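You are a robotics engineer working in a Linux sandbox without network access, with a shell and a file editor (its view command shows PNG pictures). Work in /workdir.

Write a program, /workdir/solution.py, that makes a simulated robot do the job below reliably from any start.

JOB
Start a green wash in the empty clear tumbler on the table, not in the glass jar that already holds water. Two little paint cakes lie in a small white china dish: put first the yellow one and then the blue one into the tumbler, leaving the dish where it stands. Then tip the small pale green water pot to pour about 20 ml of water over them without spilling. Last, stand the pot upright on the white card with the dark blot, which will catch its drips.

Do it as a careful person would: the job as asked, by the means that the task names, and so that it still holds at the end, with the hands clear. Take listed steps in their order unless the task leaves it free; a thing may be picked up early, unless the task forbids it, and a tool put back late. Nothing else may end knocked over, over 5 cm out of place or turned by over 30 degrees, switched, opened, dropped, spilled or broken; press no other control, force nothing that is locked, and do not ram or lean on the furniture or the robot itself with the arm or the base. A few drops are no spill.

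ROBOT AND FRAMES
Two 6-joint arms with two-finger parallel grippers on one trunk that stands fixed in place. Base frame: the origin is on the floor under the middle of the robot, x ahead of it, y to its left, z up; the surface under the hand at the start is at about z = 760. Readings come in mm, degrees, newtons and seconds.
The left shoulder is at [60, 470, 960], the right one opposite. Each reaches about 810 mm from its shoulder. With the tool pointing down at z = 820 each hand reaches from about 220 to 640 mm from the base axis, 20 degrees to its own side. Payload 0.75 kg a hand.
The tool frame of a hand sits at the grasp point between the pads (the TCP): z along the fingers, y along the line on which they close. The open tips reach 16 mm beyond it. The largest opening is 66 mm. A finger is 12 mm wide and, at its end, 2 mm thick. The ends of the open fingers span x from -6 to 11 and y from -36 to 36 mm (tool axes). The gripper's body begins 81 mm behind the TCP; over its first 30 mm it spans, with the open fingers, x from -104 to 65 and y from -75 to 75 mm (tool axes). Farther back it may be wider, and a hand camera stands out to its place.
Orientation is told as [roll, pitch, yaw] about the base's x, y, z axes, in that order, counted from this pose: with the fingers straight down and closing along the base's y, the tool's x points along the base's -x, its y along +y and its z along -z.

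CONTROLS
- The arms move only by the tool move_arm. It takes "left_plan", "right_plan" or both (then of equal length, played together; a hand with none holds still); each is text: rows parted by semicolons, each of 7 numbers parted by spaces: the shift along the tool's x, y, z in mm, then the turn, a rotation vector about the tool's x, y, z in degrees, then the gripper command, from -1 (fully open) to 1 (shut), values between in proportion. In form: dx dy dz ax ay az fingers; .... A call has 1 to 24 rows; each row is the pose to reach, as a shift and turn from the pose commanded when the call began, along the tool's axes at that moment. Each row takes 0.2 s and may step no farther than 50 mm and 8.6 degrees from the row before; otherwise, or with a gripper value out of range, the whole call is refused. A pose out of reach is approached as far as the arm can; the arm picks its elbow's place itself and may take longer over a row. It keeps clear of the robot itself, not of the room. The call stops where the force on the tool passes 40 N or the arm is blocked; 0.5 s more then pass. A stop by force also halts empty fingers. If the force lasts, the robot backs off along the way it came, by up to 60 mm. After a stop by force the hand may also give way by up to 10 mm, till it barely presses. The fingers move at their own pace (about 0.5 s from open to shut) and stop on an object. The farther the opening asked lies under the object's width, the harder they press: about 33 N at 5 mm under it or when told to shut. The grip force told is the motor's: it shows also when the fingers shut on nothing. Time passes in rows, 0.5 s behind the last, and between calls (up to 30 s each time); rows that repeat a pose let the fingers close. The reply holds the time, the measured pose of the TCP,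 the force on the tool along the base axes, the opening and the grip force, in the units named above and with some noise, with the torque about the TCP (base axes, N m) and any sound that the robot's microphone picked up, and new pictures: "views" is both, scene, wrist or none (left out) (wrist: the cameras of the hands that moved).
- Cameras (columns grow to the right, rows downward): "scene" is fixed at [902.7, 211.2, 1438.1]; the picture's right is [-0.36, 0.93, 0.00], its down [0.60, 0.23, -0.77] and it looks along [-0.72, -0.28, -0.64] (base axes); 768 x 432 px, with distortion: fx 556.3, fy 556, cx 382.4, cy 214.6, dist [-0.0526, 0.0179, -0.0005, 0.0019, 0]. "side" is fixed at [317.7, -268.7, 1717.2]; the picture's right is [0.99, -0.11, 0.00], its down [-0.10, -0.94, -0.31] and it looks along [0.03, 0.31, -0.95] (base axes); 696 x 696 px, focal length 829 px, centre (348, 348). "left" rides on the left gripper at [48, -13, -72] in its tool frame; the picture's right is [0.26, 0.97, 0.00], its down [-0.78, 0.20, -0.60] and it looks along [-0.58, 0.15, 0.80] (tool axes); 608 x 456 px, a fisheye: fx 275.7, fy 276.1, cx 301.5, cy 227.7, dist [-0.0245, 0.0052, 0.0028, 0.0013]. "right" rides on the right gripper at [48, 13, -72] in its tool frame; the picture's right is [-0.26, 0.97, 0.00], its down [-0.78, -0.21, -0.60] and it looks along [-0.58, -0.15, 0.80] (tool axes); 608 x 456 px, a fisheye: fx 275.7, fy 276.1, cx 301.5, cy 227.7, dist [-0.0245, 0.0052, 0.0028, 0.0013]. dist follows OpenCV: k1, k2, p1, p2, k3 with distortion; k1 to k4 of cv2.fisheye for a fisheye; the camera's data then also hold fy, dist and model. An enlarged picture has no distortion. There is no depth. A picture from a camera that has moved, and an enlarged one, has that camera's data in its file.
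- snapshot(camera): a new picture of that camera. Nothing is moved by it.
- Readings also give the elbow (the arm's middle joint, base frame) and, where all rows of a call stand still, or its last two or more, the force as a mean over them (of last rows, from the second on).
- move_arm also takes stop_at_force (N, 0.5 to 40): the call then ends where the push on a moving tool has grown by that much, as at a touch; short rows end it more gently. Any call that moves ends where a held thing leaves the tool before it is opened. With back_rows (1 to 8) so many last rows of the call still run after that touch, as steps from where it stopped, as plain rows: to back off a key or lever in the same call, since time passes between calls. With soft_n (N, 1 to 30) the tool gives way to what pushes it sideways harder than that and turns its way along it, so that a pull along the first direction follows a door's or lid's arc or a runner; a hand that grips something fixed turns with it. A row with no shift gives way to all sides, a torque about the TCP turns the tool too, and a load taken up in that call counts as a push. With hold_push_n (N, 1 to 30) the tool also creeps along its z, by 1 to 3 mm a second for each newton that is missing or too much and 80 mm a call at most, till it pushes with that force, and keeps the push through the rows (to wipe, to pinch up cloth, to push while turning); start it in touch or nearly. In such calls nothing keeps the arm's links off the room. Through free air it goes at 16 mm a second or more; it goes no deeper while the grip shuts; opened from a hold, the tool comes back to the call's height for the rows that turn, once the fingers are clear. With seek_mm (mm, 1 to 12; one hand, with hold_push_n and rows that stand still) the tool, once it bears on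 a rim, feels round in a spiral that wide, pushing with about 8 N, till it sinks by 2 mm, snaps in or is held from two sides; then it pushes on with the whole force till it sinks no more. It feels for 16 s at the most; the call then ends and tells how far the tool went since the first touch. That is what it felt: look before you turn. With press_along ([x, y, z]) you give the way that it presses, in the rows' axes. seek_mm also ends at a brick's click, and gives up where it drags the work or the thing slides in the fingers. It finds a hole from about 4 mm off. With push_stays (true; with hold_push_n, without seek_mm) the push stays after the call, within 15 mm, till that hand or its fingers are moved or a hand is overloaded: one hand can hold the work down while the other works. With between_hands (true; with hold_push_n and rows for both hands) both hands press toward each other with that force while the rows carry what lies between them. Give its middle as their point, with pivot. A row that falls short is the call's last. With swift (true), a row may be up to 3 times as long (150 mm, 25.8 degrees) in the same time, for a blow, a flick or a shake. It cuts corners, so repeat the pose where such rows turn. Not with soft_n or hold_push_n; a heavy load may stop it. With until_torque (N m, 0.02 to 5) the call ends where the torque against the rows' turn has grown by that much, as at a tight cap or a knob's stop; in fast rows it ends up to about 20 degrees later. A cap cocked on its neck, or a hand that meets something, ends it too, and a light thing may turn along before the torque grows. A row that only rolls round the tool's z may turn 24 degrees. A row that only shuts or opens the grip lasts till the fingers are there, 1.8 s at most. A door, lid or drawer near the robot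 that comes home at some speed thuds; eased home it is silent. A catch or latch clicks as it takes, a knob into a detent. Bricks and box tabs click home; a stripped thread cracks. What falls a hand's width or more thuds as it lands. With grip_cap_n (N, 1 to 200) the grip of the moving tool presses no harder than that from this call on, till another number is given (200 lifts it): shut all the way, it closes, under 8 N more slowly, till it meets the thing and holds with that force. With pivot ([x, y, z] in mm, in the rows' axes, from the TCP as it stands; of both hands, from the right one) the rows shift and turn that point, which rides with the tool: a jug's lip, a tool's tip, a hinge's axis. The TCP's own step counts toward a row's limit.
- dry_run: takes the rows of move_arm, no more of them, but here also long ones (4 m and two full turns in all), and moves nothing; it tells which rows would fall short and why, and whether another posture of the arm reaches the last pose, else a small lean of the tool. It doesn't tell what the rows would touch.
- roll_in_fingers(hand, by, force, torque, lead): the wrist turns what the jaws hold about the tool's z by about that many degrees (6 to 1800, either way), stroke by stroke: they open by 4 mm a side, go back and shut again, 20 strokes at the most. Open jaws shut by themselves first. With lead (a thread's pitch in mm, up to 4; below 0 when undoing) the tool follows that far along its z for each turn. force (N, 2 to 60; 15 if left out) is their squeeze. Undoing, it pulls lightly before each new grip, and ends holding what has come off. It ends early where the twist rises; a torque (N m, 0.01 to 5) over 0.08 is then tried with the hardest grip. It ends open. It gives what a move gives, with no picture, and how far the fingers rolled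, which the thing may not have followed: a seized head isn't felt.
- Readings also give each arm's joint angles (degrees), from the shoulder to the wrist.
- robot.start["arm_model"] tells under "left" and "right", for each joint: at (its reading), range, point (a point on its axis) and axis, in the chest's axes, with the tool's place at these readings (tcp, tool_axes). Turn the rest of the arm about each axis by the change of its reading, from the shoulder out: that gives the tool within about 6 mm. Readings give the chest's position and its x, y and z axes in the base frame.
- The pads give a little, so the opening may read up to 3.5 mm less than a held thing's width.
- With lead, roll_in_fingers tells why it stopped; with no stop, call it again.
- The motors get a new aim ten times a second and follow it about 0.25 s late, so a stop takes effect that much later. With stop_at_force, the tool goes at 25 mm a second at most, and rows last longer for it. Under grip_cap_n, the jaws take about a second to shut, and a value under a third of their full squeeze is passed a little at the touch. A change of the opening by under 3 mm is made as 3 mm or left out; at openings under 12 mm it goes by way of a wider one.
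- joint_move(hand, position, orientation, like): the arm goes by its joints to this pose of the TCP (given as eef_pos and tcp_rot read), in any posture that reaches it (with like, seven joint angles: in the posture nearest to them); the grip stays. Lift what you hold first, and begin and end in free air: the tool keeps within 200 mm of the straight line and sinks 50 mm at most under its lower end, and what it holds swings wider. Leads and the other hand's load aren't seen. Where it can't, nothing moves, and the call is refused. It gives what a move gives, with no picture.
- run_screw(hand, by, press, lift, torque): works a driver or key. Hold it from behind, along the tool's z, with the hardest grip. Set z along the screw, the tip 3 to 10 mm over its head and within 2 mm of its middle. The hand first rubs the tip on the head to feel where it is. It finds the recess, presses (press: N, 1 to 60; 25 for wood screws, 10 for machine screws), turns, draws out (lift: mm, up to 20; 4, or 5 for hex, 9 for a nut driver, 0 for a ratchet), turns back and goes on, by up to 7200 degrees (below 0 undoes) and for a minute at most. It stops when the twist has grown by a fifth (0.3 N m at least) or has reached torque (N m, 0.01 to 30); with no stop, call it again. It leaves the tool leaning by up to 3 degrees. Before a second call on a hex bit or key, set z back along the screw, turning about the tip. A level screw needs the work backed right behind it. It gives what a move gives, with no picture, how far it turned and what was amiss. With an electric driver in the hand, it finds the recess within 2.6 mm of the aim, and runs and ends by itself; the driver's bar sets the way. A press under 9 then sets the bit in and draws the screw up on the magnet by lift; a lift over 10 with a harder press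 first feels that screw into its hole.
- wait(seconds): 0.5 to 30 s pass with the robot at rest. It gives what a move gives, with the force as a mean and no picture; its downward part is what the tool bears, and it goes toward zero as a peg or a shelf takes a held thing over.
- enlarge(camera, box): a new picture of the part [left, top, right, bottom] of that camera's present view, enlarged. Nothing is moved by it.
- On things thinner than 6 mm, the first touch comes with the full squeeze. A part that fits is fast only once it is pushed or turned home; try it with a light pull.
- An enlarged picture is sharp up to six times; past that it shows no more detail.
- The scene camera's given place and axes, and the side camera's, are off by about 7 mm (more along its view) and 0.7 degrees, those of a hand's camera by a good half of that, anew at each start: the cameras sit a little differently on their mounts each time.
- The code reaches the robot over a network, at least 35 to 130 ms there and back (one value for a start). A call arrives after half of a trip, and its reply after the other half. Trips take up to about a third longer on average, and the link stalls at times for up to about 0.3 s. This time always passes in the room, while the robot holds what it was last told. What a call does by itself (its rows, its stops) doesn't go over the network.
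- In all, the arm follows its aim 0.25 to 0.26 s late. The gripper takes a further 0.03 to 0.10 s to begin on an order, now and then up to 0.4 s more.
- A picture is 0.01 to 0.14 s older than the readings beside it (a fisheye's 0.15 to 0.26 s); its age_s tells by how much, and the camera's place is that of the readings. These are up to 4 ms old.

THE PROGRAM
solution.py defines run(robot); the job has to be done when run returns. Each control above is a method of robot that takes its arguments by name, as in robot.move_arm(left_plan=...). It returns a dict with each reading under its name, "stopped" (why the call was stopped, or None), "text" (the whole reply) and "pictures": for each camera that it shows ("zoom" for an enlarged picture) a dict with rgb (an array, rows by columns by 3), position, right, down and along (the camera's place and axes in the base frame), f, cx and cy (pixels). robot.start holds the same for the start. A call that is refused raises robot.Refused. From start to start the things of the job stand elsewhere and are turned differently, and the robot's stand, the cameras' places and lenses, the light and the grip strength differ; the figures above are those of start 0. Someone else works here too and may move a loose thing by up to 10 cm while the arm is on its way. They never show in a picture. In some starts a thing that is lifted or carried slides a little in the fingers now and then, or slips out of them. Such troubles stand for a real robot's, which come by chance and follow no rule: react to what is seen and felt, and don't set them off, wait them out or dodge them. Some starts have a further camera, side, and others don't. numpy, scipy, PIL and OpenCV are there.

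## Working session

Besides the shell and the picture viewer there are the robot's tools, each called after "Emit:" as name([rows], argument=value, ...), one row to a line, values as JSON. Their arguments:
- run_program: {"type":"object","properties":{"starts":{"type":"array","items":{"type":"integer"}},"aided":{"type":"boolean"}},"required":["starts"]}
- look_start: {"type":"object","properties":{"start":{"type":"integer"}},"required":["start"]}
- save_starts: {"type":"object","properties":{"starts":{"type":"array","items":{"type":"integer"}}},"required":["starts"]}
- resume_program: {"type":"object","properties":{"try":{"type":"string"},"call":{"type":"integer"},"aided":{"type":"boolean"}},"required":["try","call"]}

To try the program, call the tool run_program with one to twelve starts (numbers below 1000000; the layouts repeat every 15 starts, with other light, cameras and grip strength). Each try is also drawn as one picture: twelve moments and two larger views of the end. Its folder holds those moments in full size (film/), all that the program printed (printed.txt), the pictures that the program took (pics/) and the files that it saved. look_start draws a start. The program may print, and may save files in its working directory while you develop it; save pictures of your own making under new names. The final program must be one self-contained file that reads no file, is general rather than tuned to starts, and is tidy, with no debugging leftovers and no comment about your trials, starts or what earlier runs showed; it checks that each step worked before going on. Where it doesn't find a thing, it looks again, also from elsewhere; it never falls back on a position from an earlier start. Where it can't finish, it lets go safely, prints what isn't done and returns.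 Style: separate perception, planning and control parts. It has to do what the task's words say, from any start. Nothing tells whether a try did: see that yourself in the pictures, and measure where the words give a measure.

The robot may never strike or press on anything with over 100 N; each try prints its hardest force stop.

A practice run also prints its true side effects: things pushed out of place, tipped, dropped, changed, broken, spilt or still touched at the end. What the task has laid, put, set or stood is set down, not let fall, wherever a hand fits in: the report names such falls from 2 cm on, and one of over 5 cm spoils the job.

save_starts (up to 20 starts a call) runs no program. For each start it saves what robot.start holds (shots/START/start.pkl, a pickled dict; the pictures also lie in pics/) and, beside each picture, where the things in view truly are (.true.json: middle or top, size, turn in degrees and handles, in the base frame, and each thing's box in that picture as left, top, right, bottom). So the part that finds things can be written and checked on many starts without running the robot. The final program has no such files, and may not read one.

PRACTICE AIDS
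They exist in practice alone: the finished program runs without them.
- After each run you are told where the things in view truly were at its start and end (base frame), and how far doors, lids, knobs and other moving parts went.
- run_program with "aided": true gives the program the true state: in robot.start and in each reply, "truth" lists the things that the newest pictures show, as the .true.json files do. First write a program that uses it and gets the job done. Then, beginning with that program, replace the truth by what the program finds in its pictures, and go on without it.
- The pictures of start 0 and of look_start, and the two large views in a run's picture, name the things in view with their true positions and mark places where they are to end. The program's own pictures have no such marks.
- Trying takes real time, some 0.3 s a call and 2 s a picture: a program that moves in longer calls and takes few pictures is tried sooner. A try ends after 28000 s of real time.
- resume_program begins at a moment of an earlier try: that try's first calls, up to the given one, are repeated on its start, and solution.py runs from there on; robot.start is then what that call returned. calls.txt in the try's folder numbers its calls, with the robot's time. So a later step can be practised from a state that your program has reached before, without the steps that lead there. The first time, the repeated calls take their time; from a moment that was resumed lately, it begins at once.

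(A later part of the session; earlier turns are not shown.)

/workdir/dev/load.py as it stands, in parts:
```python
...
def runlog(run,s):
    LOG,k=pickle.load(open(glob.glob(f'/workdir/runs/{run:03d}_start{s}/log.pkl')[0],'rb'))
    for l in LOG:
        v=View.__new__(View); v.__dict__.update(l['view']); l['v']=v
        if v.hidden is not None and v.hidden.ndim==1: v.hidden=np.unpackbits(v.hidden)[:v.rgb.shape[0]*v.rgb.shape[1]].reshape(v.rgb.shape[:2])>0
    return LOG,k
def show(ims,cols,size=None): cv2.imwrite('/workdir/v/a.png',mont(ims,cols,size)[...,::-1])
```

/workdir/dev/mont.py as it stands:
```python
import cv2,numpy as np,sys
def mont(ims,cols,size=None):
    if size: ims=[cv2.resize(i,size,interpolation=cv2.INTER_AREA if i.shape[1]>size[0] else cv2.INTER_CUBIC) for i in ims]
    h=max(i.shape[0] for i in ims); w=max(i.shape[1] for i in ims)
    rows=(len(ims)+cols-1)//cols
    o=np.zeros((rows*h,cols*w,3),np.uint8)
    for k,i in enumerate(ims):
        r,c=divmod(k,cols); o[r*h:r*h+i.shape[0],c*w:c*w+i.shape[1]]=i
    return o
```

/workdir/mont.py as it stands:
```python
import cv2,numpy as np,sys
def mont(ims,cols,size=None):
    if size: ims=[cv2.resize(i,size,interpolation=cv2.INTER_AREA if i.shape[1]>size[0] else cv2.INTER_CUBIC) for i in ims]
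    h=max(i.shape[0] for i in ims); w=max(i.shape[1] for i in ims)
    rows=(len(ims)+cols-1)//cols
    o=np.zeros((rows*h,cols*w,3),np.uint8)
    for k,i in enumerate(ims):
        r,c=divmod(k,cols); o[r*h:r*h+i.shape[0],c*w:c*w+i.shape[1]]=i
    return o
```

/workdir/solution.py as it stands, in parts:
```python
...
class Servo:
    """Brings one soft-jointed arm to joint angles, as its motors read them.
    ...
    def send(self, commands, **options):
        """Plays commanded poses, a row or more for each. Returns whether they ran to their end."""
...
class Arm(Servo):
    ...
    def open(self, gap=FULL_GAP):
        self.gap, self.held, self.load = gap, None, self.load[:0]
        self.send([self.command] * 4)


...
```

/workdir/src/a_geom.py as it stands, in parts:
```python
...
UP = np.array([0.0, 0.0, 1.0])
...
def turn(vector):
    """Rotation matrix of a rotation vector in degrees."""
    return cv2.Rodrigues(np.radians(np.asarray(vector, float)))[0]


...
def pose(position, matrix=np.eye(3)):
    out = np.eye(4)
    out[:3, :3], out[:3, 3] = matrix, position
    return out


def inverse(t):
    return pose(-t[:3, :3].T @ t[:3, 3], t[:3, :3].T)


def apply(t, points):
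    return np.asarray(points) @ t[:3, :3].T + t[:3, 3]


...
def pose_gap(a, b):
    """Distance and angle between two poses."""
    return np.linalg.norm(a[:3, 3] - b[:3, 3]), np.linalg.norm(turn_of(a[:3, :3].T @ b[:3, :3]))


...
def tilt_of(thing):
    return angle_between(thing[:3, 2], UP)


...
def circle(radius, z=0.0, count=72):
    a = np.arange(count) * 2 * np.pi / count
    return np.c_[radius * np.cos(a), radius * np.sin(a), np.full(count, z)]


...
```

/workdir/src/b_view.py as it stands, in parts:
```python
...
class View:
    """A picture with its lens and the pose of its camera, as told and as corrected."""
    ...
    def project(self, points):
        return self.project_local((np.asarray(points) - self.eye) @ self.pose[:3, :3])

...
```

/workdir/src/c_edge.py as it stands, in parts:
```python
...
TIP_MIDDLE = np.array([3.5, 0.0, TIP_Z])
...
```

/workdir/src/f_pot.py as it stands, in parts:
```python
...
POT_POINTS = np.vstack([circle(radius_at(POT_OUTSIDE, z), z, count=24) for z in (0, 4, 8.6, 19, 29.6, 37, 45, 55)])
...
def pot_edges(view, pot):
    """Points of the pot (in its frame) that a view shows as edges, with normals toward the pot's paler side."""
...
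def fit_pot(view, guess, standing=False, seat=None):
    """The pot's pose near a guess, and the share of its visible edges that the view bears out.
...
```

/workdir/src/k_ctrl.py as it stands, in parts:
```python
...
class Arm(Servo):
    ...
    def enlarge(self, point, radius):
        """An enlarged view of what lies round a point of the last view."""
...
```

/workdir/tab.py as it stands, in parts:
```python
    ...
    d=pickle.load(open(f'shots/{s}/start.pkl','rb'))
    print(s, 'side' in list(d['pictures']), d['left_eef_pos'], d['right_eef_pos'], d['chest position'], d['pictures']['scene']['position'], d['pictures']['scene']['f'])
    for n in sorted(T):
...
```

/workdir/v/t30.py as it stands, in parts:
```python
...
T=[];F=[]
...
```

View /workdir/runs/046_start77/film.png

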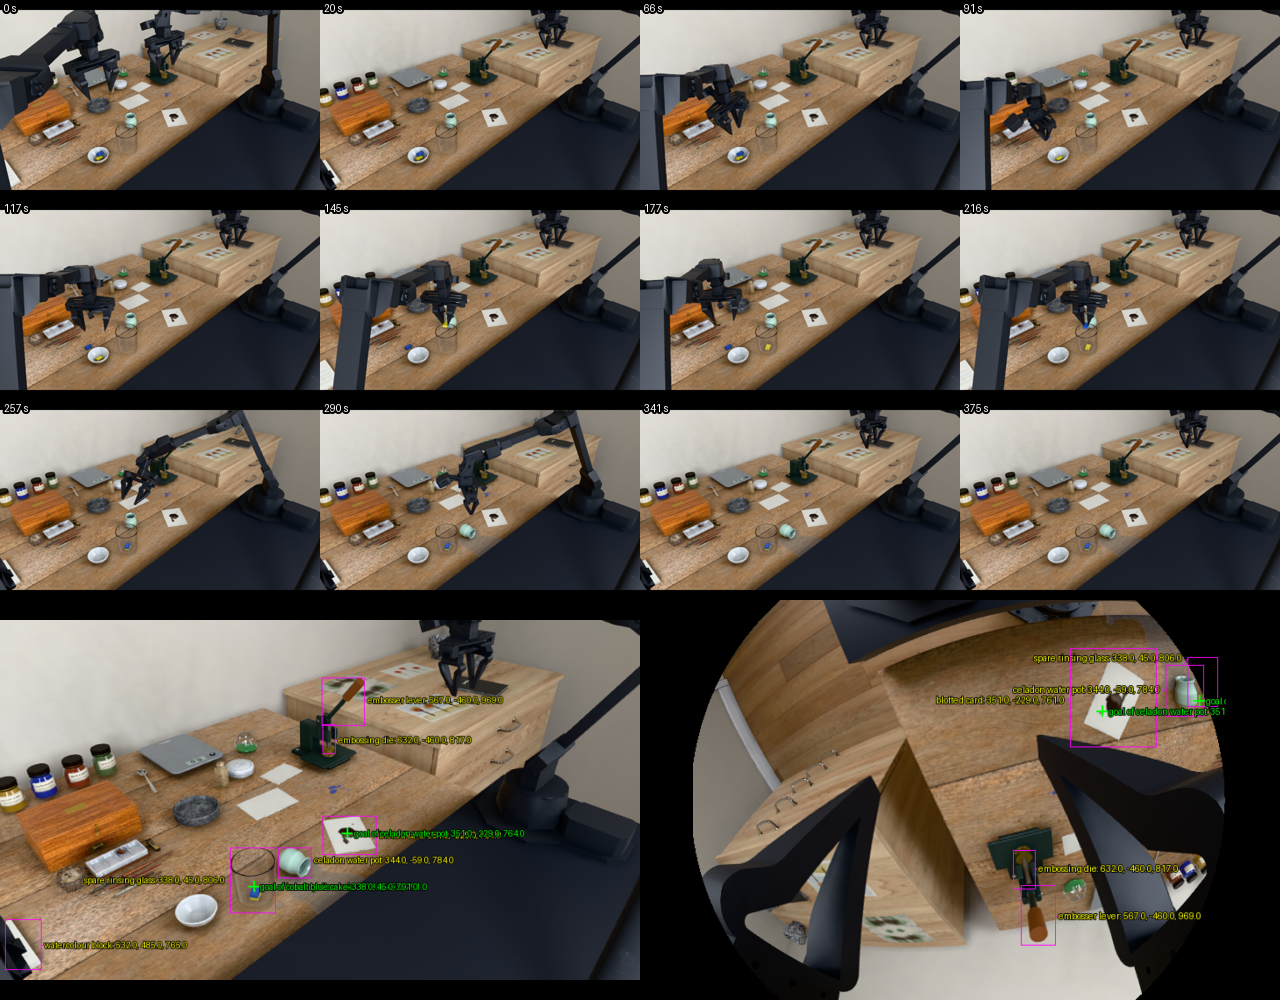

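```bash
cd /workdir && grep -n "" runs/046_start77/calls.txt | sed -n '150,172p' | cut -c1-260; python3 - <<'E'
import sys; sys.path.insert(0,'dev')
from load import *
L,k=runlog(46,77)
for m in k['moves'][99:104]:
    print(m['t0'],m['t'],m['gap'],len(m['cmds']),m['text'][:300].replace('\n',' | '))
m=k['moves'][101]
c=np.array([m['c0']]+list(m['cmds']))
print(np.round([pose_gap(a,b) for a,b in zip(c,c[1:])],1).T)
print(c[0][:3,3],c[-1][:3,3], m['pose'][:3,3])
E
cat dev/drop.py
```

```text
150:150 293.4 s move_arm
151:151 294.8 s move_arm
152:152 295.9 s move_arm
153:153 296.9 s move_arm
154:154 298.0 s snapshot
155:155 298.1 s snapshot
156:156 299.3 s enlarge
157:157 299.8 s enlarge
158:158 301.2 s move_arm
159:159 302.6 s move_arm
160:160 306.3 s move_arm
161:161 310.5 s move_arm
162:162 311.5 s move_arm
163:163 314.6 s move_arm
164:164 315.5 s move_arm
165:165 319.0 s move_arm
166:166 319.9 s move_arm
167:167 323.9 s move_arm
168:168 328.1 s move_arm
169:169 329.0 s move_arm
170:170 332.2 s move_arm
171:171 333.2 s move_arm
172:172 336.6 s move_arm
268.2 270.2 46.2 7 clock: 270.2 | left_eef_pos: [263.0, 484.9, 1062.0] | left_tcp_rot: [1.8, -0.3, 3.6] | left_wrist_force: [3.6, -1.3, 1.1] | left_ft_torque: [0.0, -0.04, 0.03] | left_finger_gap: 66.0 | left_gripper_force: 0.0 | left_joint angles: [-2.4, -29.8, 0.0, 117.5, -1.8, 92.0, 1.0] | left_elbow: [-37.0, 465.8, 1250.1] | right_
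270.2 271.2 46.2 2 clock: 271.2 | left_eef_pos: [263.0, 484.9, 1062.0] | left_tcp_rot: [1.8, -0.4, 3.6] | left_wrist_force: [3.8, -0.2, 0.4] | left_ft_torque: [0.04, -0.05, 0.05] | left_finger_gap: 66.0 | left_gripper_force: 0.0 | left_joint angles: [-2.5, -29.8, 0.0, 117.5, -1.8, 92.0, 1.0] | left_elbow: [-37.0, 465.8, 1250.1] | right
271.2 275.5 2.1 8 clock: 275.5 | left_eef_pos: [262.9, 484.9, 1062.2] | left_tcp_rot: [1.8, -0.4, 3.6] | left_wrist_force: [-1.2, 0.2, -1.3] | left_ft_torque: [0.05, 0.06, -0.03] | left_finger_gap: 66.0 | left_gripper_force: 0.0 | left_joint angles: [-2.5, -29.8, 0.0, 117.5, -1.8, 92.0, 1.0] | left_elbow: [-37.0, 465.8, 1250.1] | righ
275.5 276.4 2.1 2 clock: 276.4 | left_eef_pos: [263.0, 484.9, 1062.2] | left_tcp_rot: [1.8, -0.4, 3.6] | left_wrist_force: [-0.6, 0.1, -1.3] | left_mean force: [-1.66, 0.01, -1.35] | left_ft_torque: [0.0, 0.05, 0.03] | left_finger_gap: 66.0 | left_gripper_force: 0.0 | left_joint angles: [-2.5, -29.8, 0.0, 117.5, -1.8, 92.0, 1.0] | lef
276.4 277.8 20.0 4 clock: 277.8 | left_eef_pos: [263.0, 484.9, 1062.3] | left_tcp_rot: [1.8, -0.4, 3.6] | left_wrist_force: [-1.2, 0.7, -0.5] | left_mean force: [-1.37, -0.23, -0.77] | left_ft_torque: [0.0, 0.06, 0.0] | left_finger_gap: 66.0 | left_gripper_force: 0.0 | left_joint angles: [-2.5, -29.8, 0.0, 117.5, -1.8, 92.0, 1.0] | lef
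[[12.  11.6 16.5 17.9 16.5 12.   4.7  0. ]
 [ 1.   0.9  1.3  1.4  1.3  0.9  0.4  0. ]]
[450.47 -56.72 855.68] [369.94 -36.05 863.99] [364.4  -40.96 837.95]

# ---- deliberate releases during the low carry (dev only)
class Tap:
    def __init__(s,r): s.r=r; s.row=None
    def __getattr__(s,n): return getattr(s.r,n)
    def move_arm(s,**k):
        if s.row:
            key=[x for x in k if x.endswith('plan')][0]; rows=k[key].split(';')
            if len(rows)>4:
                n=min(s.row,len(rows)-3); rows=rows[:n+2]
                rows[n]=' '.join(rows[n].split()[:6]+['-0.55']); rows[n+1]=' '.join(rows[n].split()[:6]+['1'])
                k[key]=';'.join(rows); s.row=None; r=dict(s.r.move_arm(**k)); r['stopped']='released'; return r
        return s.r.move_arm(**k)
def _run(robot):
    global CARRY_Z
    tap=Tap(robot); bench=Bench(tap); pot=Pot(bench); bench.attempt(bench.survey)
    w=pot.level_standing(); home=bench.places['pot'].copy()
    for trial,(h,row) in enumerate([(47,r) for r in (3,6,4,5,7,2,5,6,4,8,5,3)]):
        CARRY_Z=TABLE_Z+h
        bench.attempt(lambda:pot.pick()); arm=bench.arm
        here=bench.places.get('pot',arm.pose[:2,3])
        goal=bench.places['card'] if np.linalg.norm(here-home)<np.linalg.norm(here-bench.places['card']) else home
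        foot=on_table(goal)
        arm.look(); pot.measure_held()
        ch=next_option(arm.model,arm.held,arm.pose,standing_options(arm.model,arm.held,foot,bench.places),bench.places)
        tap.row=row
        try: arm.move(ch[3],100,30)
        except Trouble: pass
        arm.relax(rows=3); g=arm.read('finger_gap'); z=apply(arm.pose,TIP_MIDDLE)[2]; at=(arm.pose@arm.held)[:2,3]
        if arm.holding: print(h,row,'still held',g); bench.attempt(bench.withdraw); continue
        bench.recover()
        try: w2=bench.attempt(pot.level_standing)
        except Trouble as t: print(h,row,'gap',g,'LOST',t); return
        print(h,row,'gap',g,'tips',round(z),'lost ml',round(w-w2,1),'off',np.linalg.norm(bench.places['pot']-at).round()); w=w2
    bench.withdraw()
```

```bash
cd /workdir && awk '$2>266 && $2<279' runs/046_start77/calls.txt; python3 - <<'E'
import sys; sys.path.insert(0,'dev')
from load import *
L,k=runlog(46,77)
m=k['moves'][101]
class R:
    def move_arm(s,**k): print(k); open('/workdir/v/replay.txt','w').write(repr(k)); return {'stopped':None}
sv=Servo.__new__(Servo); sv.robot=R(); sv.side='right'; sv.command=m['c0']; sv.gap=0.0
sv.send(list(m['cmds']))
print(m['text'].split('right_eef_pos')[1])
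E
cp solution.py v/solution_046.py
```

```text
131 266.3 s move_arm
132 268.2 s move_arm
133 270.2 s move_arm
134 271.2 s move_arm
135 272.1 s snapshot
136 272.1 s snapshot
137 272.9 s enlarge
138 275.5 s move_arm
139 276.4 s move_arm
140 277.8 s move_arm
{'right_plan': '9.388 -3.084 -6.816 -0.084 0.396 -0.920 1.000;13.539 -13.331 -3.331 0.315 0.477 -1.696 1.000;18.441 -28.424 1.045 1.094 0.460 -2.699 1.000;23.232 -45.179 5.287 1.939 0.410 -3.795 1.000;27.108 -60.814 8.683 2.712 0.334 -4.805 1.000;29.621 -72.390 10.856 3.275 0.260 -5.546 1.000;30.517 -76.904 11.629 3.493 0.228 -5.835 1.000;30.517 -76.904 11.629 3.493 0.228 -5.835 1.000'}
: [369.7, -40.6, 843.0]
right_tcp_rot: [3.2, 42.3, -74.2]
right_wrist_force: [2.0, 0.7, 0.0]
right_ft_torque: [-0.04, 0.01, 0.01]
right_finger_gap: 2.1
right_gripper_force: 33.4
right_joint angles: [41.5, 33.2, 0.0, 95.6, 58.2, 43.1, 75.4]
right_elbow: [220.0, -328.0, 1178.0]
right joints allow a turn about the tool's z of: [100.0, -250.0]
chest position: [-0.0, -0.0, 960.0]
chest axes: [[1.0, 0.0, 0.0], [0.0, 1.0, 0.0], [0.0, 0.0, 1.0]]
stopped in row 7 (right hand): the held thing left the tool; the commanded pose is now the measured one
```

```bash
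cd /workdir && cat > solution.py <<E
def run(robot):
    r = robot.move_arm(**$(cat v/replay.txt), views="both")
    print(r["clock"], r["stopped"], r["right_finger_gap"])
    robot.enlarge(camera="scene", box=[300, 230, 420, 320])
E
cat solution.py | cut -c1-120
```

```text
def run(robot):
    r = robot.move_arm(**{'right_plan': '9.388 -3.084 -6.816 -0.084 0.396 -0.920 1.000;13.539 -13.331 -3.331 0.315 0.477
    print(r["clock"], r["stopped"], r["right_finger_gap"])
    robot.enlarge(camera="scene", box=[300, 230, 420, 320])
```

Emit:
resume_program(try="046_start77", call=137)

```text
start 77: the program ran to its end; ended at 275 s after 2 calls; force stops 0; side effects: dropper jug is still touched; picture: runs/047_start77/film.png
truly, at the start (base frame, mm): lemon yellow cake middle [370.0, 151.0, 768.0], turned -90.0 degrees; spare rinsing glass middle [338.0, 45.0, 806.0], turned -76.0 degrees; cobalt blue cake middle [381.0, 140.0, 776.0], turned -92.0 degrees; celadon water pot middle [440.0, -54.0, 787.0], turned -117.0 degrees; blotted card middle [351.0, -229.0, 761.0], turned 147.0 degrees; china tinting dish middle [375.0, 150.0, 772.0], turned -90.0 degrees; quill pen middle [534.0, 189.0, 763.0], turned -91.0 degrees; brown pencil stub middle [546.0, 183.0, 762.0], turned -92.0 degrees; fine red brush middle [559.0, 189.0, 761.0], turned -91.0 degrees; dip pen middle [575.0, 178.0, 764.0], turned -90.0 degrees; trial card middle [579.0, -185.0, 761.0], turned -94.0 degrees; embosser lever middle [567.0, -460.0, 969.0], turned to -0.0 degrees (shut 0.0, open 50.0); slant palette middle [626.0, 183.0, 772.0], turned -90.0 degrees; gilt ink stick middle [624.0, 103.0, 764.0], turned -90.0 degrees; gamboge lump middle [636.0, 170.0, 776.0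], turned -90.0 degrees; right ribbon tab middle [628.0, 116.0, 763.0], turned to -1.0 degrees (shut 0.0, open 50.0)
truly, at the end (base frame, mm): lemon yellow cake middle [335.0, 47.0, 776.0], turned -57.0 degrees; spare rinsing glass middle [338.0, 45.0, 806.0], turned -76.0 degrees; cobalt blue cake middle [334.0, 49.0, 784.0], turned 124.0 degrees; celadon water pot middle [354.0, -40.0, 792.0], turned -119.0 degrees; blotted card middle [351.0, -229.0, 761.0], turned 147.0 degrees; china tinting dish middle [374.0, 151.0, 772.0], turned -90.0 degrees; trial card middle [579.0, -185.0, 761.0], turned -94.0 degrees; quill pen middle [534.0, 189.0, 763.0], turned -91.0 degrees; brown pencil stub middle [546.0, 183.0, 762.0], turned -92.0 degrees; gilt ink stick middle [624.0, 103.0, 764.0], turned -90.0 degrees; fine red brush middle [559.0, 189.0, 761.0], turned -91.0 degrees; slate inkstone middle [664.0, -35.0, 770.0], turned -90.0 degrees; right ribbon tab middle [628.0, 116.0, 763.0], turned to -1.0 degrees (shut 0.0, open 50.0); dip pen middle [575.0, 178.0, 764.0], turned -90.0 degrees; slant palette middle [626.0, 183.0, 772.0], turned -90.0 degrees; gamboge lump middle [636.0, 170.0, 776.0], turned -90.0 degrees
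truly, parts that move: embosser lever turns from 0 (shut) to 50 (open) degrees: -0 at the start, -0 to -0 on the way, -0 at the end; right ribbon tab turns from 0 (shut) to 50 (open) degrees: -1 at the start, -1 to -1 on the way, -1 at the end; left ribbon tab turns from 0 (shut) to 50 (open) degrees: -0 at the start, -0 to -0 on the way, -0 at the end; embossing die slides from 0 (shut) to 12 (open) mm: 0 at the start, 0 to 0 on the way, 0 at the end
275.3 stopped in row 7 (right hand): the held thing left the tool; the commanded pose is now the measured one 2.3
```

```bash
cd /workdir && ls runs/047_start77 runs/047_start77/pics runs/047_start77/film; python3 - <<'E'
import sys; sys.path.insert(0,'dev')
from load import *
fs=sorted(glob.glob('runs/047_start77/pics/*.png')); print(fs)
ims=[cv2.imread(f)[...,::-1] for f in fs if 'left' not in f][-4:]
show(ims,2,(640,480))
E
```

```text
runs/047_start77:
calls.txt
film
film.png
pics
printed.txt
solution.py

runs/047_start77/film:
00_0s.png
01_20s.png
02_56s.png
03_81s.png
04_96s.png
05_117s.png
06_132s.png
07_157s.png
08_187s.png
09_223s.png
10_252s.png
11_275s.png

runs/047_start77/pics:
166_zoom.json
166_zoom.png
167_right.json
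167_right.png
167_scene.json
167_scene.png
168_zoom.json
168_zoom.png
['runs/047_start77/pics/166_zoom.png', 'runs/047_start77/pics/167_right.png', 'runs/047_start77/pics/167_scene.png', 'runs/047_start77/pics/168_zoom.png']
```

View /workdir/v/a.png

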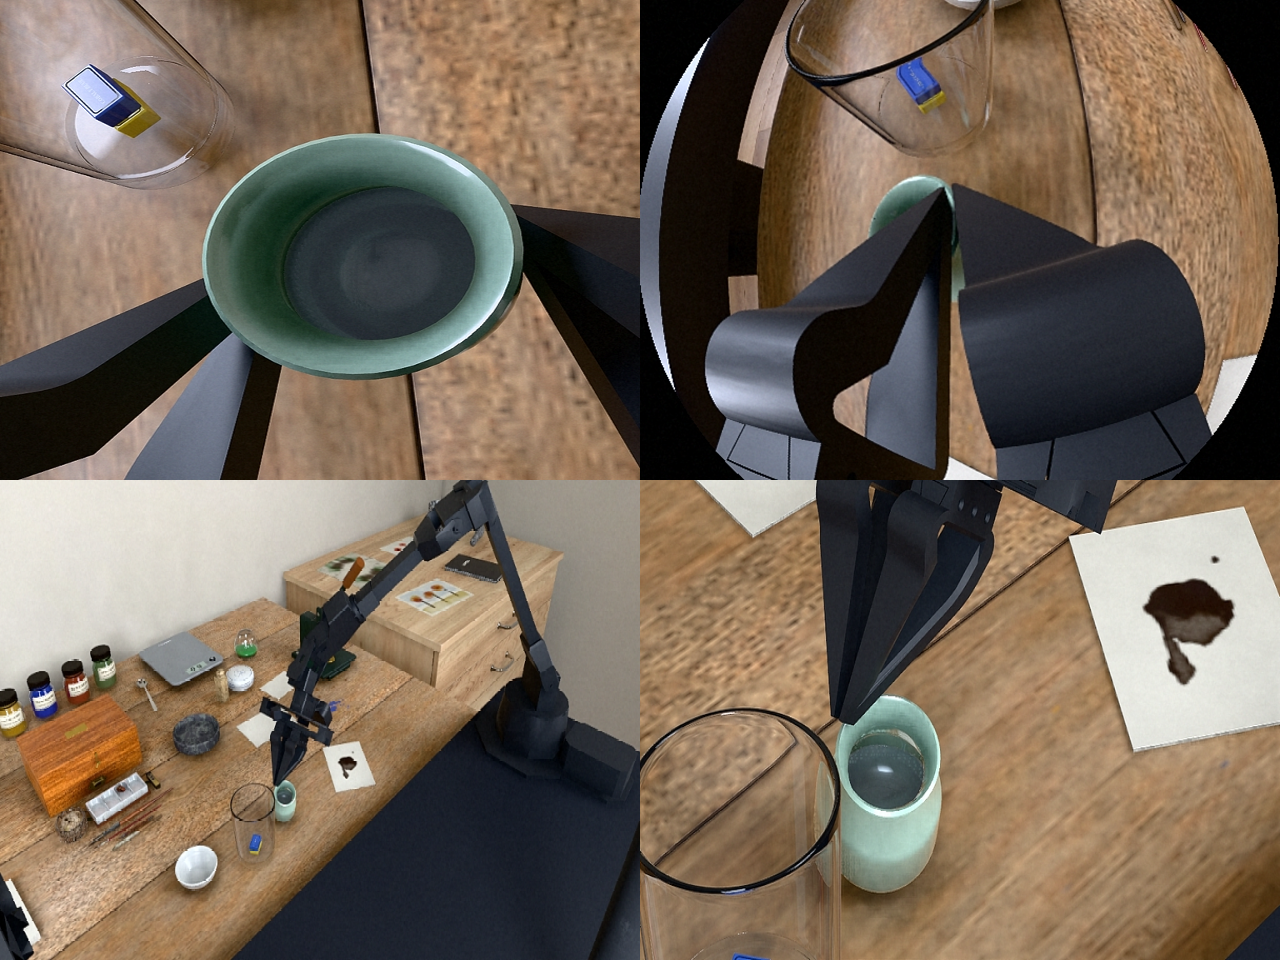

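```bash
cd /workdir; for d in runs/043_start* runs/044_start*; do echo $d; grep -v "^Trying" $d/printed.txt | cut -c1-90 | tr '\n' ';'; echo; done; grep -h -A3 "held thing left" runs/04[12356]_start*/notes.txt | grep open | cut -c1-60
cat > v/t62.py <<'E'
import sys,json; sys.path.insert(0,'dev')
from load import *
L,k=runlog(46,77)
m=k['moves'][101]
fx=[l['v'] for l in L[:63] if l['tag']=='fixed' and l['v'].rgb.shape[1]==768][-1]
j=json.load(open('runs/047_start77/pics/168_zoom.json')); print(j.keys())
j['rgb']=cv2.imread('runs/047_start77/pics/168_zoom.png')[...,::-1].copy()
z=View(j); z.pose=fx.pose@inverse(fx.told)@z.told; z.gain=fx.gain
tips=apply(m['pose'],TIP_MIDDLE); print('tips',tips,'tool',m['pose'][:3,:3])
best=[]
for tilt in ([0,0,0],[25,0,0],[0,-25,0],[20,-20,0],[-25,0,0],[0,25,0]):
    g=pose([354,-44,792],turn(tilt))@pose(-UP*27)
    p,s=fit_pot(z,g); best.append((s,p)); print(tilt,round(s,2),p[:3,3],p[:3,2],tilt_of(p),apply(p,POT_POINTS)[:,2].min())
s,p=max(best,key=lambda b:b[0])
print('tips in pot',apply(inverse(p),tips),'y in pot',p[:3,:3].T@m['pose'][:3,1],'z',p[:3,:3].T@m['pose'][:3,2])
im=z.rgb.copy()
for q in z.project(apply(p,pot_edges(z,p)[0])): cv2.circle(im,tuple(q.astype(int)),1,(255,0,0),-1)
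cv2.circle(im,tuple(z.project(tips).astype(int)),3,(255,255,0),-1)
show([im],1)
E
python3 v/t62.py; sed -n 1,75p src/b_view.py
```

```text
runs/043_start11
46 4 gap 0.0 tips 825 lost ml 0.0 off 25.0;38 4 gap 0.0 LOST the pot is not made out;
runs/043_start2
46 4 gap 0.0 tips 824 lost ml 0.3 off 15.0;38 4 gap 0.0 tips 817 lost ml 0.7 off 28.0;46 6 gap 0.0 tips 825 lost ml -0.3 off 26.0;38 6 gap 0.0 LOST the pot is not made out;
runs/043_start7
46 4 gap 0.0 tips 827 lost ml -0.4 off 27.0;38 4 gap 0.0 tips 819 lost ml 0.3 off 25.0;46 6 gap 0.0 tips 826 lost ml -0.9 off 30.0;38 6 gap 0.0 tips 818 lost ml 1.0 off 25.0;46 5 gap 0.0 tips 826 lost ml -0.9 off 25.0;38 5 gap 0.0 LOST the pot is not made out;
runs/044_start1
47 3 gap 0.0 tips 825 lost ml 0.1 off 22.0;47 6 gap 0.0 tips 825 lost ml -1.6 off 19.0;47 4 gap 0.0 tips 826 lost ml -1.9 off 23.0;47 5 gap 0.0 tips 826 lost ml 1.4 off 13.0;47 7 gap 0.0 LOST the pot is not made out;
runs/044_start3
runs/044_start9
47 3 gap 0.0 tips 825 lost ml 0.7 off 23.0;47 6 gap 0.0 tips 824 lost ml -1.5 off 9.0;47 4 gap 0.0 tips 823 lost ml 0.1 off 24.0;47 5 gap 0.0 tips 823 lost ml 0.6 off 22.0;47 7 gap 0.0 tips 827 lost ml -0.9 off 17.0;47 2 gap 0.0 tips 824 lost ml -0.1 off 18.0;47 5 gap 0.0 tips 822 lost ml 1.0 off 24.0;47 6 still held 46.3;47 4 gap 0.0 tips 822 lost ml 0.1 off 26.0;47 8 gap 0.0 tips 822 lost ml 0.0 off 20.0;47 5 gap 0.0 tips 828 lost ml 2.5 off 26.0;47 3 gap 0.0 tips 821 lost ml -2.5 off 27.0;
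[92/43] open 0.0 tips [544.88 136.52 887.4 ]
[93/43] open 65.5 tips [544.32 137.03 886.1 ]
[109/54] open 3.9 tips [401.44 -72.29 818.37]
[113/54] open 66.0 tips [405.82 -96.36 880.93]
[30/14] open 18.1 tips [518.65 130.86 810.04]
[32/14] open 65.9 tips [520.93 132.31 881.32]
[161/83] open 18.1 tips [ 550.93 -119.14  870.04]
[163/83] open 65.9 tips [ 546.61 -133.17  881.36]
[130/64] open 18.0 tips [476.13 -49.06 823.76]
[132/64] open 66.0 tips [475.39 -61.68 880.43]
[104/63] open 20.0 tips [361.82 -28.21 828.13]
[106/63] open 66.0 tips [365.44 -40.92 882.01]
dict_keys(['position', 'right', 'down', 'along', 'f', 'cx', 'cy', 'age_s'])
tips [361.79 -28.11 828.13] tool [[-0.17  0.98 -0.13]
 [ 0.74  0.21  0.64]
 [ 0.65  0.01 -0.76]]
[0, 0, 0] 0.7 [365.94 -50.55 764.28] [-0.36  0.17  0.92] 23.3084479715603 757.9732617156138
[25, 0, 0] 0.31 [369.71 -46.06 748.99] [ 0.08 -0.39  0.92] 23.531062938601455 742.6210896069138
[0, -25, 0] 0.72 [365.65 -50.32 764.63] [-0.36  0.17  0.92] 23.297783968083902 758.3413901505396
[20, -20, 0] 0.25 [393.76 -63.42 731.83] [-0.33 -0.25  0.91] 24.47138784640014 725.2486495259242
[-25, 0, 0] 0.69 [365.76 -50.36 764.48] [-0.36  0.17  0.92] 23.291164885126516 758.1568303925714
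[0, 25, 0] 0.11 [345.84 -39.49 764.56] [ 0.66 -0.12  0.74] 42.08239033770441 753.9029973428168
tips in pot [19.35 11.69 63.48] y in pot [ 0.91  0.27 -0.3 ] z [-0.4   0.74 -0.54]
# ======================================================================================
# Perception: cameras and the map of the table
# ======================================================================================

WOOD = np.array([175.0, 130.0, 90.0])


def blur(image, sigma):
    return cv2.GaussianBlur(np.asarray(image, np.float32), (0, 0), sigma)


def sample(image, pixels):
    """Bilinear values of an image at pixels given as an array [rows, columns, 2]."""
    return cv2.remap(image, np.asarray(pixels, np.float32), None, cv2.INTER_LINEAR,
                     borderMode=cv2.BORDER_REPLICATE)


class View:
    """A picture with its lens and the pose of its camera, as told and as corrected."""

    def __init__(self, picture):
        self.rgb = np.asarray(picture["rgb"])
        axes = nearest_rotation(np.array([picture["right"], picture["down"], picture["along"]]).T)
        self.told = pose(picture["position"], axes)
        self.pose = self.told.copy()
        self.focal = np.array([picture["f"], picture.get("fy", picture["f"])], float)
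        self.model = picture.get("model")
        self.centre = np.array([picture["cx"], picture["cy"]], float) - 0.5
        self.dist = np.asarray(picture.get("dist", np.zeros(5)), float)
        self.size = np.array(self.rgb.shape[1::-1])
        self.gain = np.ones(3)
        self.hidden = None

    @property
    def eye(self):
        return self.pose[:3, 3]

    def _spread(self, angle):
        k, a2 = self.dist, angle * angle
        return 1 + a2 * (k[0] + a2 * (k[1] + a2 * (k[2] + a2 * k[3])))

    def project_local(self, points):
        """Pixels of points given in the camera's own axes."""
        x, y, z = np.moveaxis(points, -1, 0)
        if self.model == "fisheye":
            r = np.hypot(x, y) + 1e-9
            angle = np.minimum(np.arctan2(r, z), 1.8)
            scale = angle * self._spread(angle) / r
            a, b = x * scale, y * scale
        else:
            z = np.maximum(z, 1e-3)
            a, b = x / z, y / z
            if self.model == "radial":
                k, r2 = self.dist, np.minimum(a * a + b * b, 2.0)
                g = 1 + r2 * (k[0] + r2 * (k[1] + r2 * k[4]))
                a, b = (a * g + 2 * k[2] * a * b + k[3] * (r2 + 2 * a * a),
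                        b * g + k[2] * (r2 + 2 * b * b) + 2 * k[3] * a * b)
        return np.stack([a, b], -1) * self.focal + self.centre

    def project(self, points):
        return self.project_local((np.asarray(points) - self.eye) @ self.pose[:3, :3])

    def rays(self, pixels):
        """Unit directions in the base frame of a list of pixels."""
        flat = (np.asarray(pixels, float).reshape(-1, 2) - self.centre) / self.focal
        if self.model == "fisheye":
            r = np.linalg.norm(flat, axis=1) + 1e-12
            angle = r
            for _ in range(8):
                angle = r / self._spread(angle)
            local = np.c_[flat * (np.sin(angle) / r)[:, None], np.cos(angle)]
        else:
            if self.model == "radial":
                flat = cv2.undistortPoints(flat[:, None], np.eye(3), self.dist)[:, 0]
            local = unit(np.c_[flat, np.ones(len(flat))])
```

View /workdir/v/a.png

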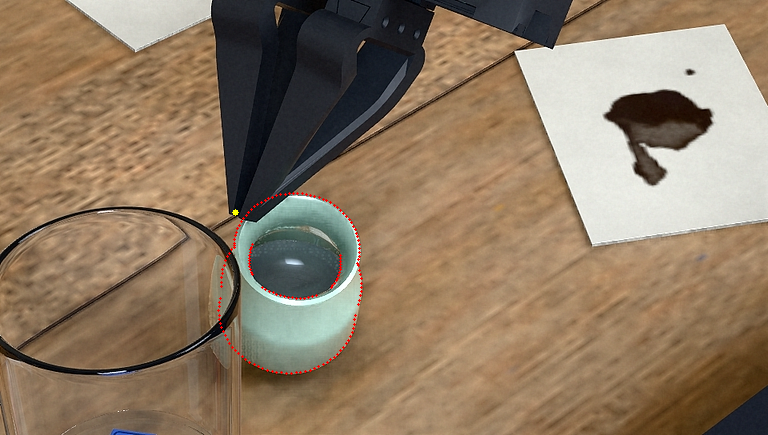

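```bash
cd /workdir && cat dev/state.py; cat dev/p3.py | head -30; sed -n '/^def hand_shadow/,/^def [a-z_]*(/p;/^def shadow/,/^def [a-z_]*(/p' src/*.py | head -50; grep -n "TIP_MIDDLE =\|^def \|^class " src/a_geom.py src/c_edge.py src/h_arm.py | cut -d: -f3- | tr '\n' ';'
```

```text
class _P(pickle.Pickler):
    def persistent_id(self,o):
        if o is _ROBOT[0]: return 'robot'
        if isinstance(o,type) and globals().get(o.__name__) is o and o.__name__ in('Bench','Arm','Room','View','TableMap','Linkage','Pot','Cakes'): return o.__name__
class _U(pickle.Unpickler):
    def persistent_load(self,n): return _ROBOT[0] if n=='robot' else globals()[n]
_ROBOT=[None]
def freeze(robot,o,name='state.pkl'):
    _ROBOT[0]=robot; _P(open(name,'wb'),2).dump(o)
def thaw(robot,path):
    _ROBOT[0]=robot; return _U(open(path,'rb')).load()
LIP_SETBACK=-14.0; END=74; PACE=25; WAIT=3
def _run(robot):
    bench,pot,style=thaw(robot,'/workdir/runs/031_start8/state.pkl'); arm=bench.arm; L=bench.arms[0]
    bench.places['tumbler']=bench.places['tumbler']+[110,-50]
    pot.tip(style,42,25); arm.look(); pot.measure_held()
    pot.tip(style,END,PACE)
    robot.wait(seconds=WAIT); arm.look(); pot.measure_held()
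    pot.tip(style,0,40); arm.look(); p,z=pot.measure_held(); water_level(z,p)
def hand_shadow(view, tool, gap):
    """Mask of the pixels that the fingers and the gripper's body cover in a hand camera's view."""
    sections = finger_corners(gap, np.arange(0, 81, 5))
    pieces = [np.vstack(pair) * side for pair in zip(sections, sections[1:]) for side in ([1, 1, 1], [1, -1, 1])]
    pieces += [np.array([[x, y + dy, z] for x, z in ((-15, -62), (-90, -62), (-15, -78)) for dy in (0, 10)])
               for y in range(-80, 80, 10)]
    return shadow(view, tool, pieces)


def shadow(view, frame, pieces):
def shadow(view, frame, pieces):
    """Mask of the pixels covered by convex pieces, each given by points in the frame."""
    mask = np.zeros(view.rgb.shape[:2], np.uint8)
    for piece in pieces:
        local = apply(inverse(view.pose) @ frame, piece)
        if local[:, 2].min() > 1:
            pixels = np.clip(view.project_local(local), -5000, 5000)
            cv2.fillConvexPoly(mask, cv2.convexHull(np.round(pixels).astype(np.int32)), 1)
    width = 2 * int(0.008 * view.focal[0]) + 1
    return cv2.dilate(mask, np.ones((width, width))) > 0


# ======================================================================================
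# Perception: where the things stand
# ======================================================================================

DISH_RADIUS, DISH_HEIGHT = 37.0, 24.6
TUMBLER_RADIUS, TUMBLER_HEIGHT = 38.7, 91.0
CARD_SIZE, CARD_THICKNESS = np.array([127.0, 89.0]), 1.3


def ramp(values, zero, one):
class Trouble(Exception):;class Unseen(Trouble):;def unit(v):;def softened(errors, scale):;def turn(vector):;def turn_of(matrix):;def pose(position, matrix=np.eye(3)):;def inverse(t):;def apply(t, points):;def nudged(t, change):;def shifted(t, shift):;def blend(a, b, part):;def pose_gap(a, b):;def nearest_rotation(matrix):;def heading(azimuth):;def azimuth_of(v):;def angle_between(a, b):;def tilt_of(thing):;def swing_to(a, b):;def slanted(azimuth, slant, spin=0.0):;def circle(radius, z=0.0, count=72):;def on_table(xy, height=0.0):;TIP_MIDDLE = np.array([3.5, 0.0, TIP_Z]);def normals_of(curve):;def profiles(image, points, normals, reach):;def strongest(response, offsets):;def find_steps(image, points, normals, reach):;def finger_corners(gap, back):;def fingertip_outline(gap):;def calibrate_mount(views, mount):;def hand_shadow(view, tool, gap):;def shadow(view, frame, pieces):;def about_y(angle):;def about_z(angle):;class Linkage:;def discomfort(path):;def straight(*tools, step=8.0):;def tool_at(tips, axes):;def box_points(low, high, step):;def finger_points(gap, back):;def hand_points(gap):;
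```

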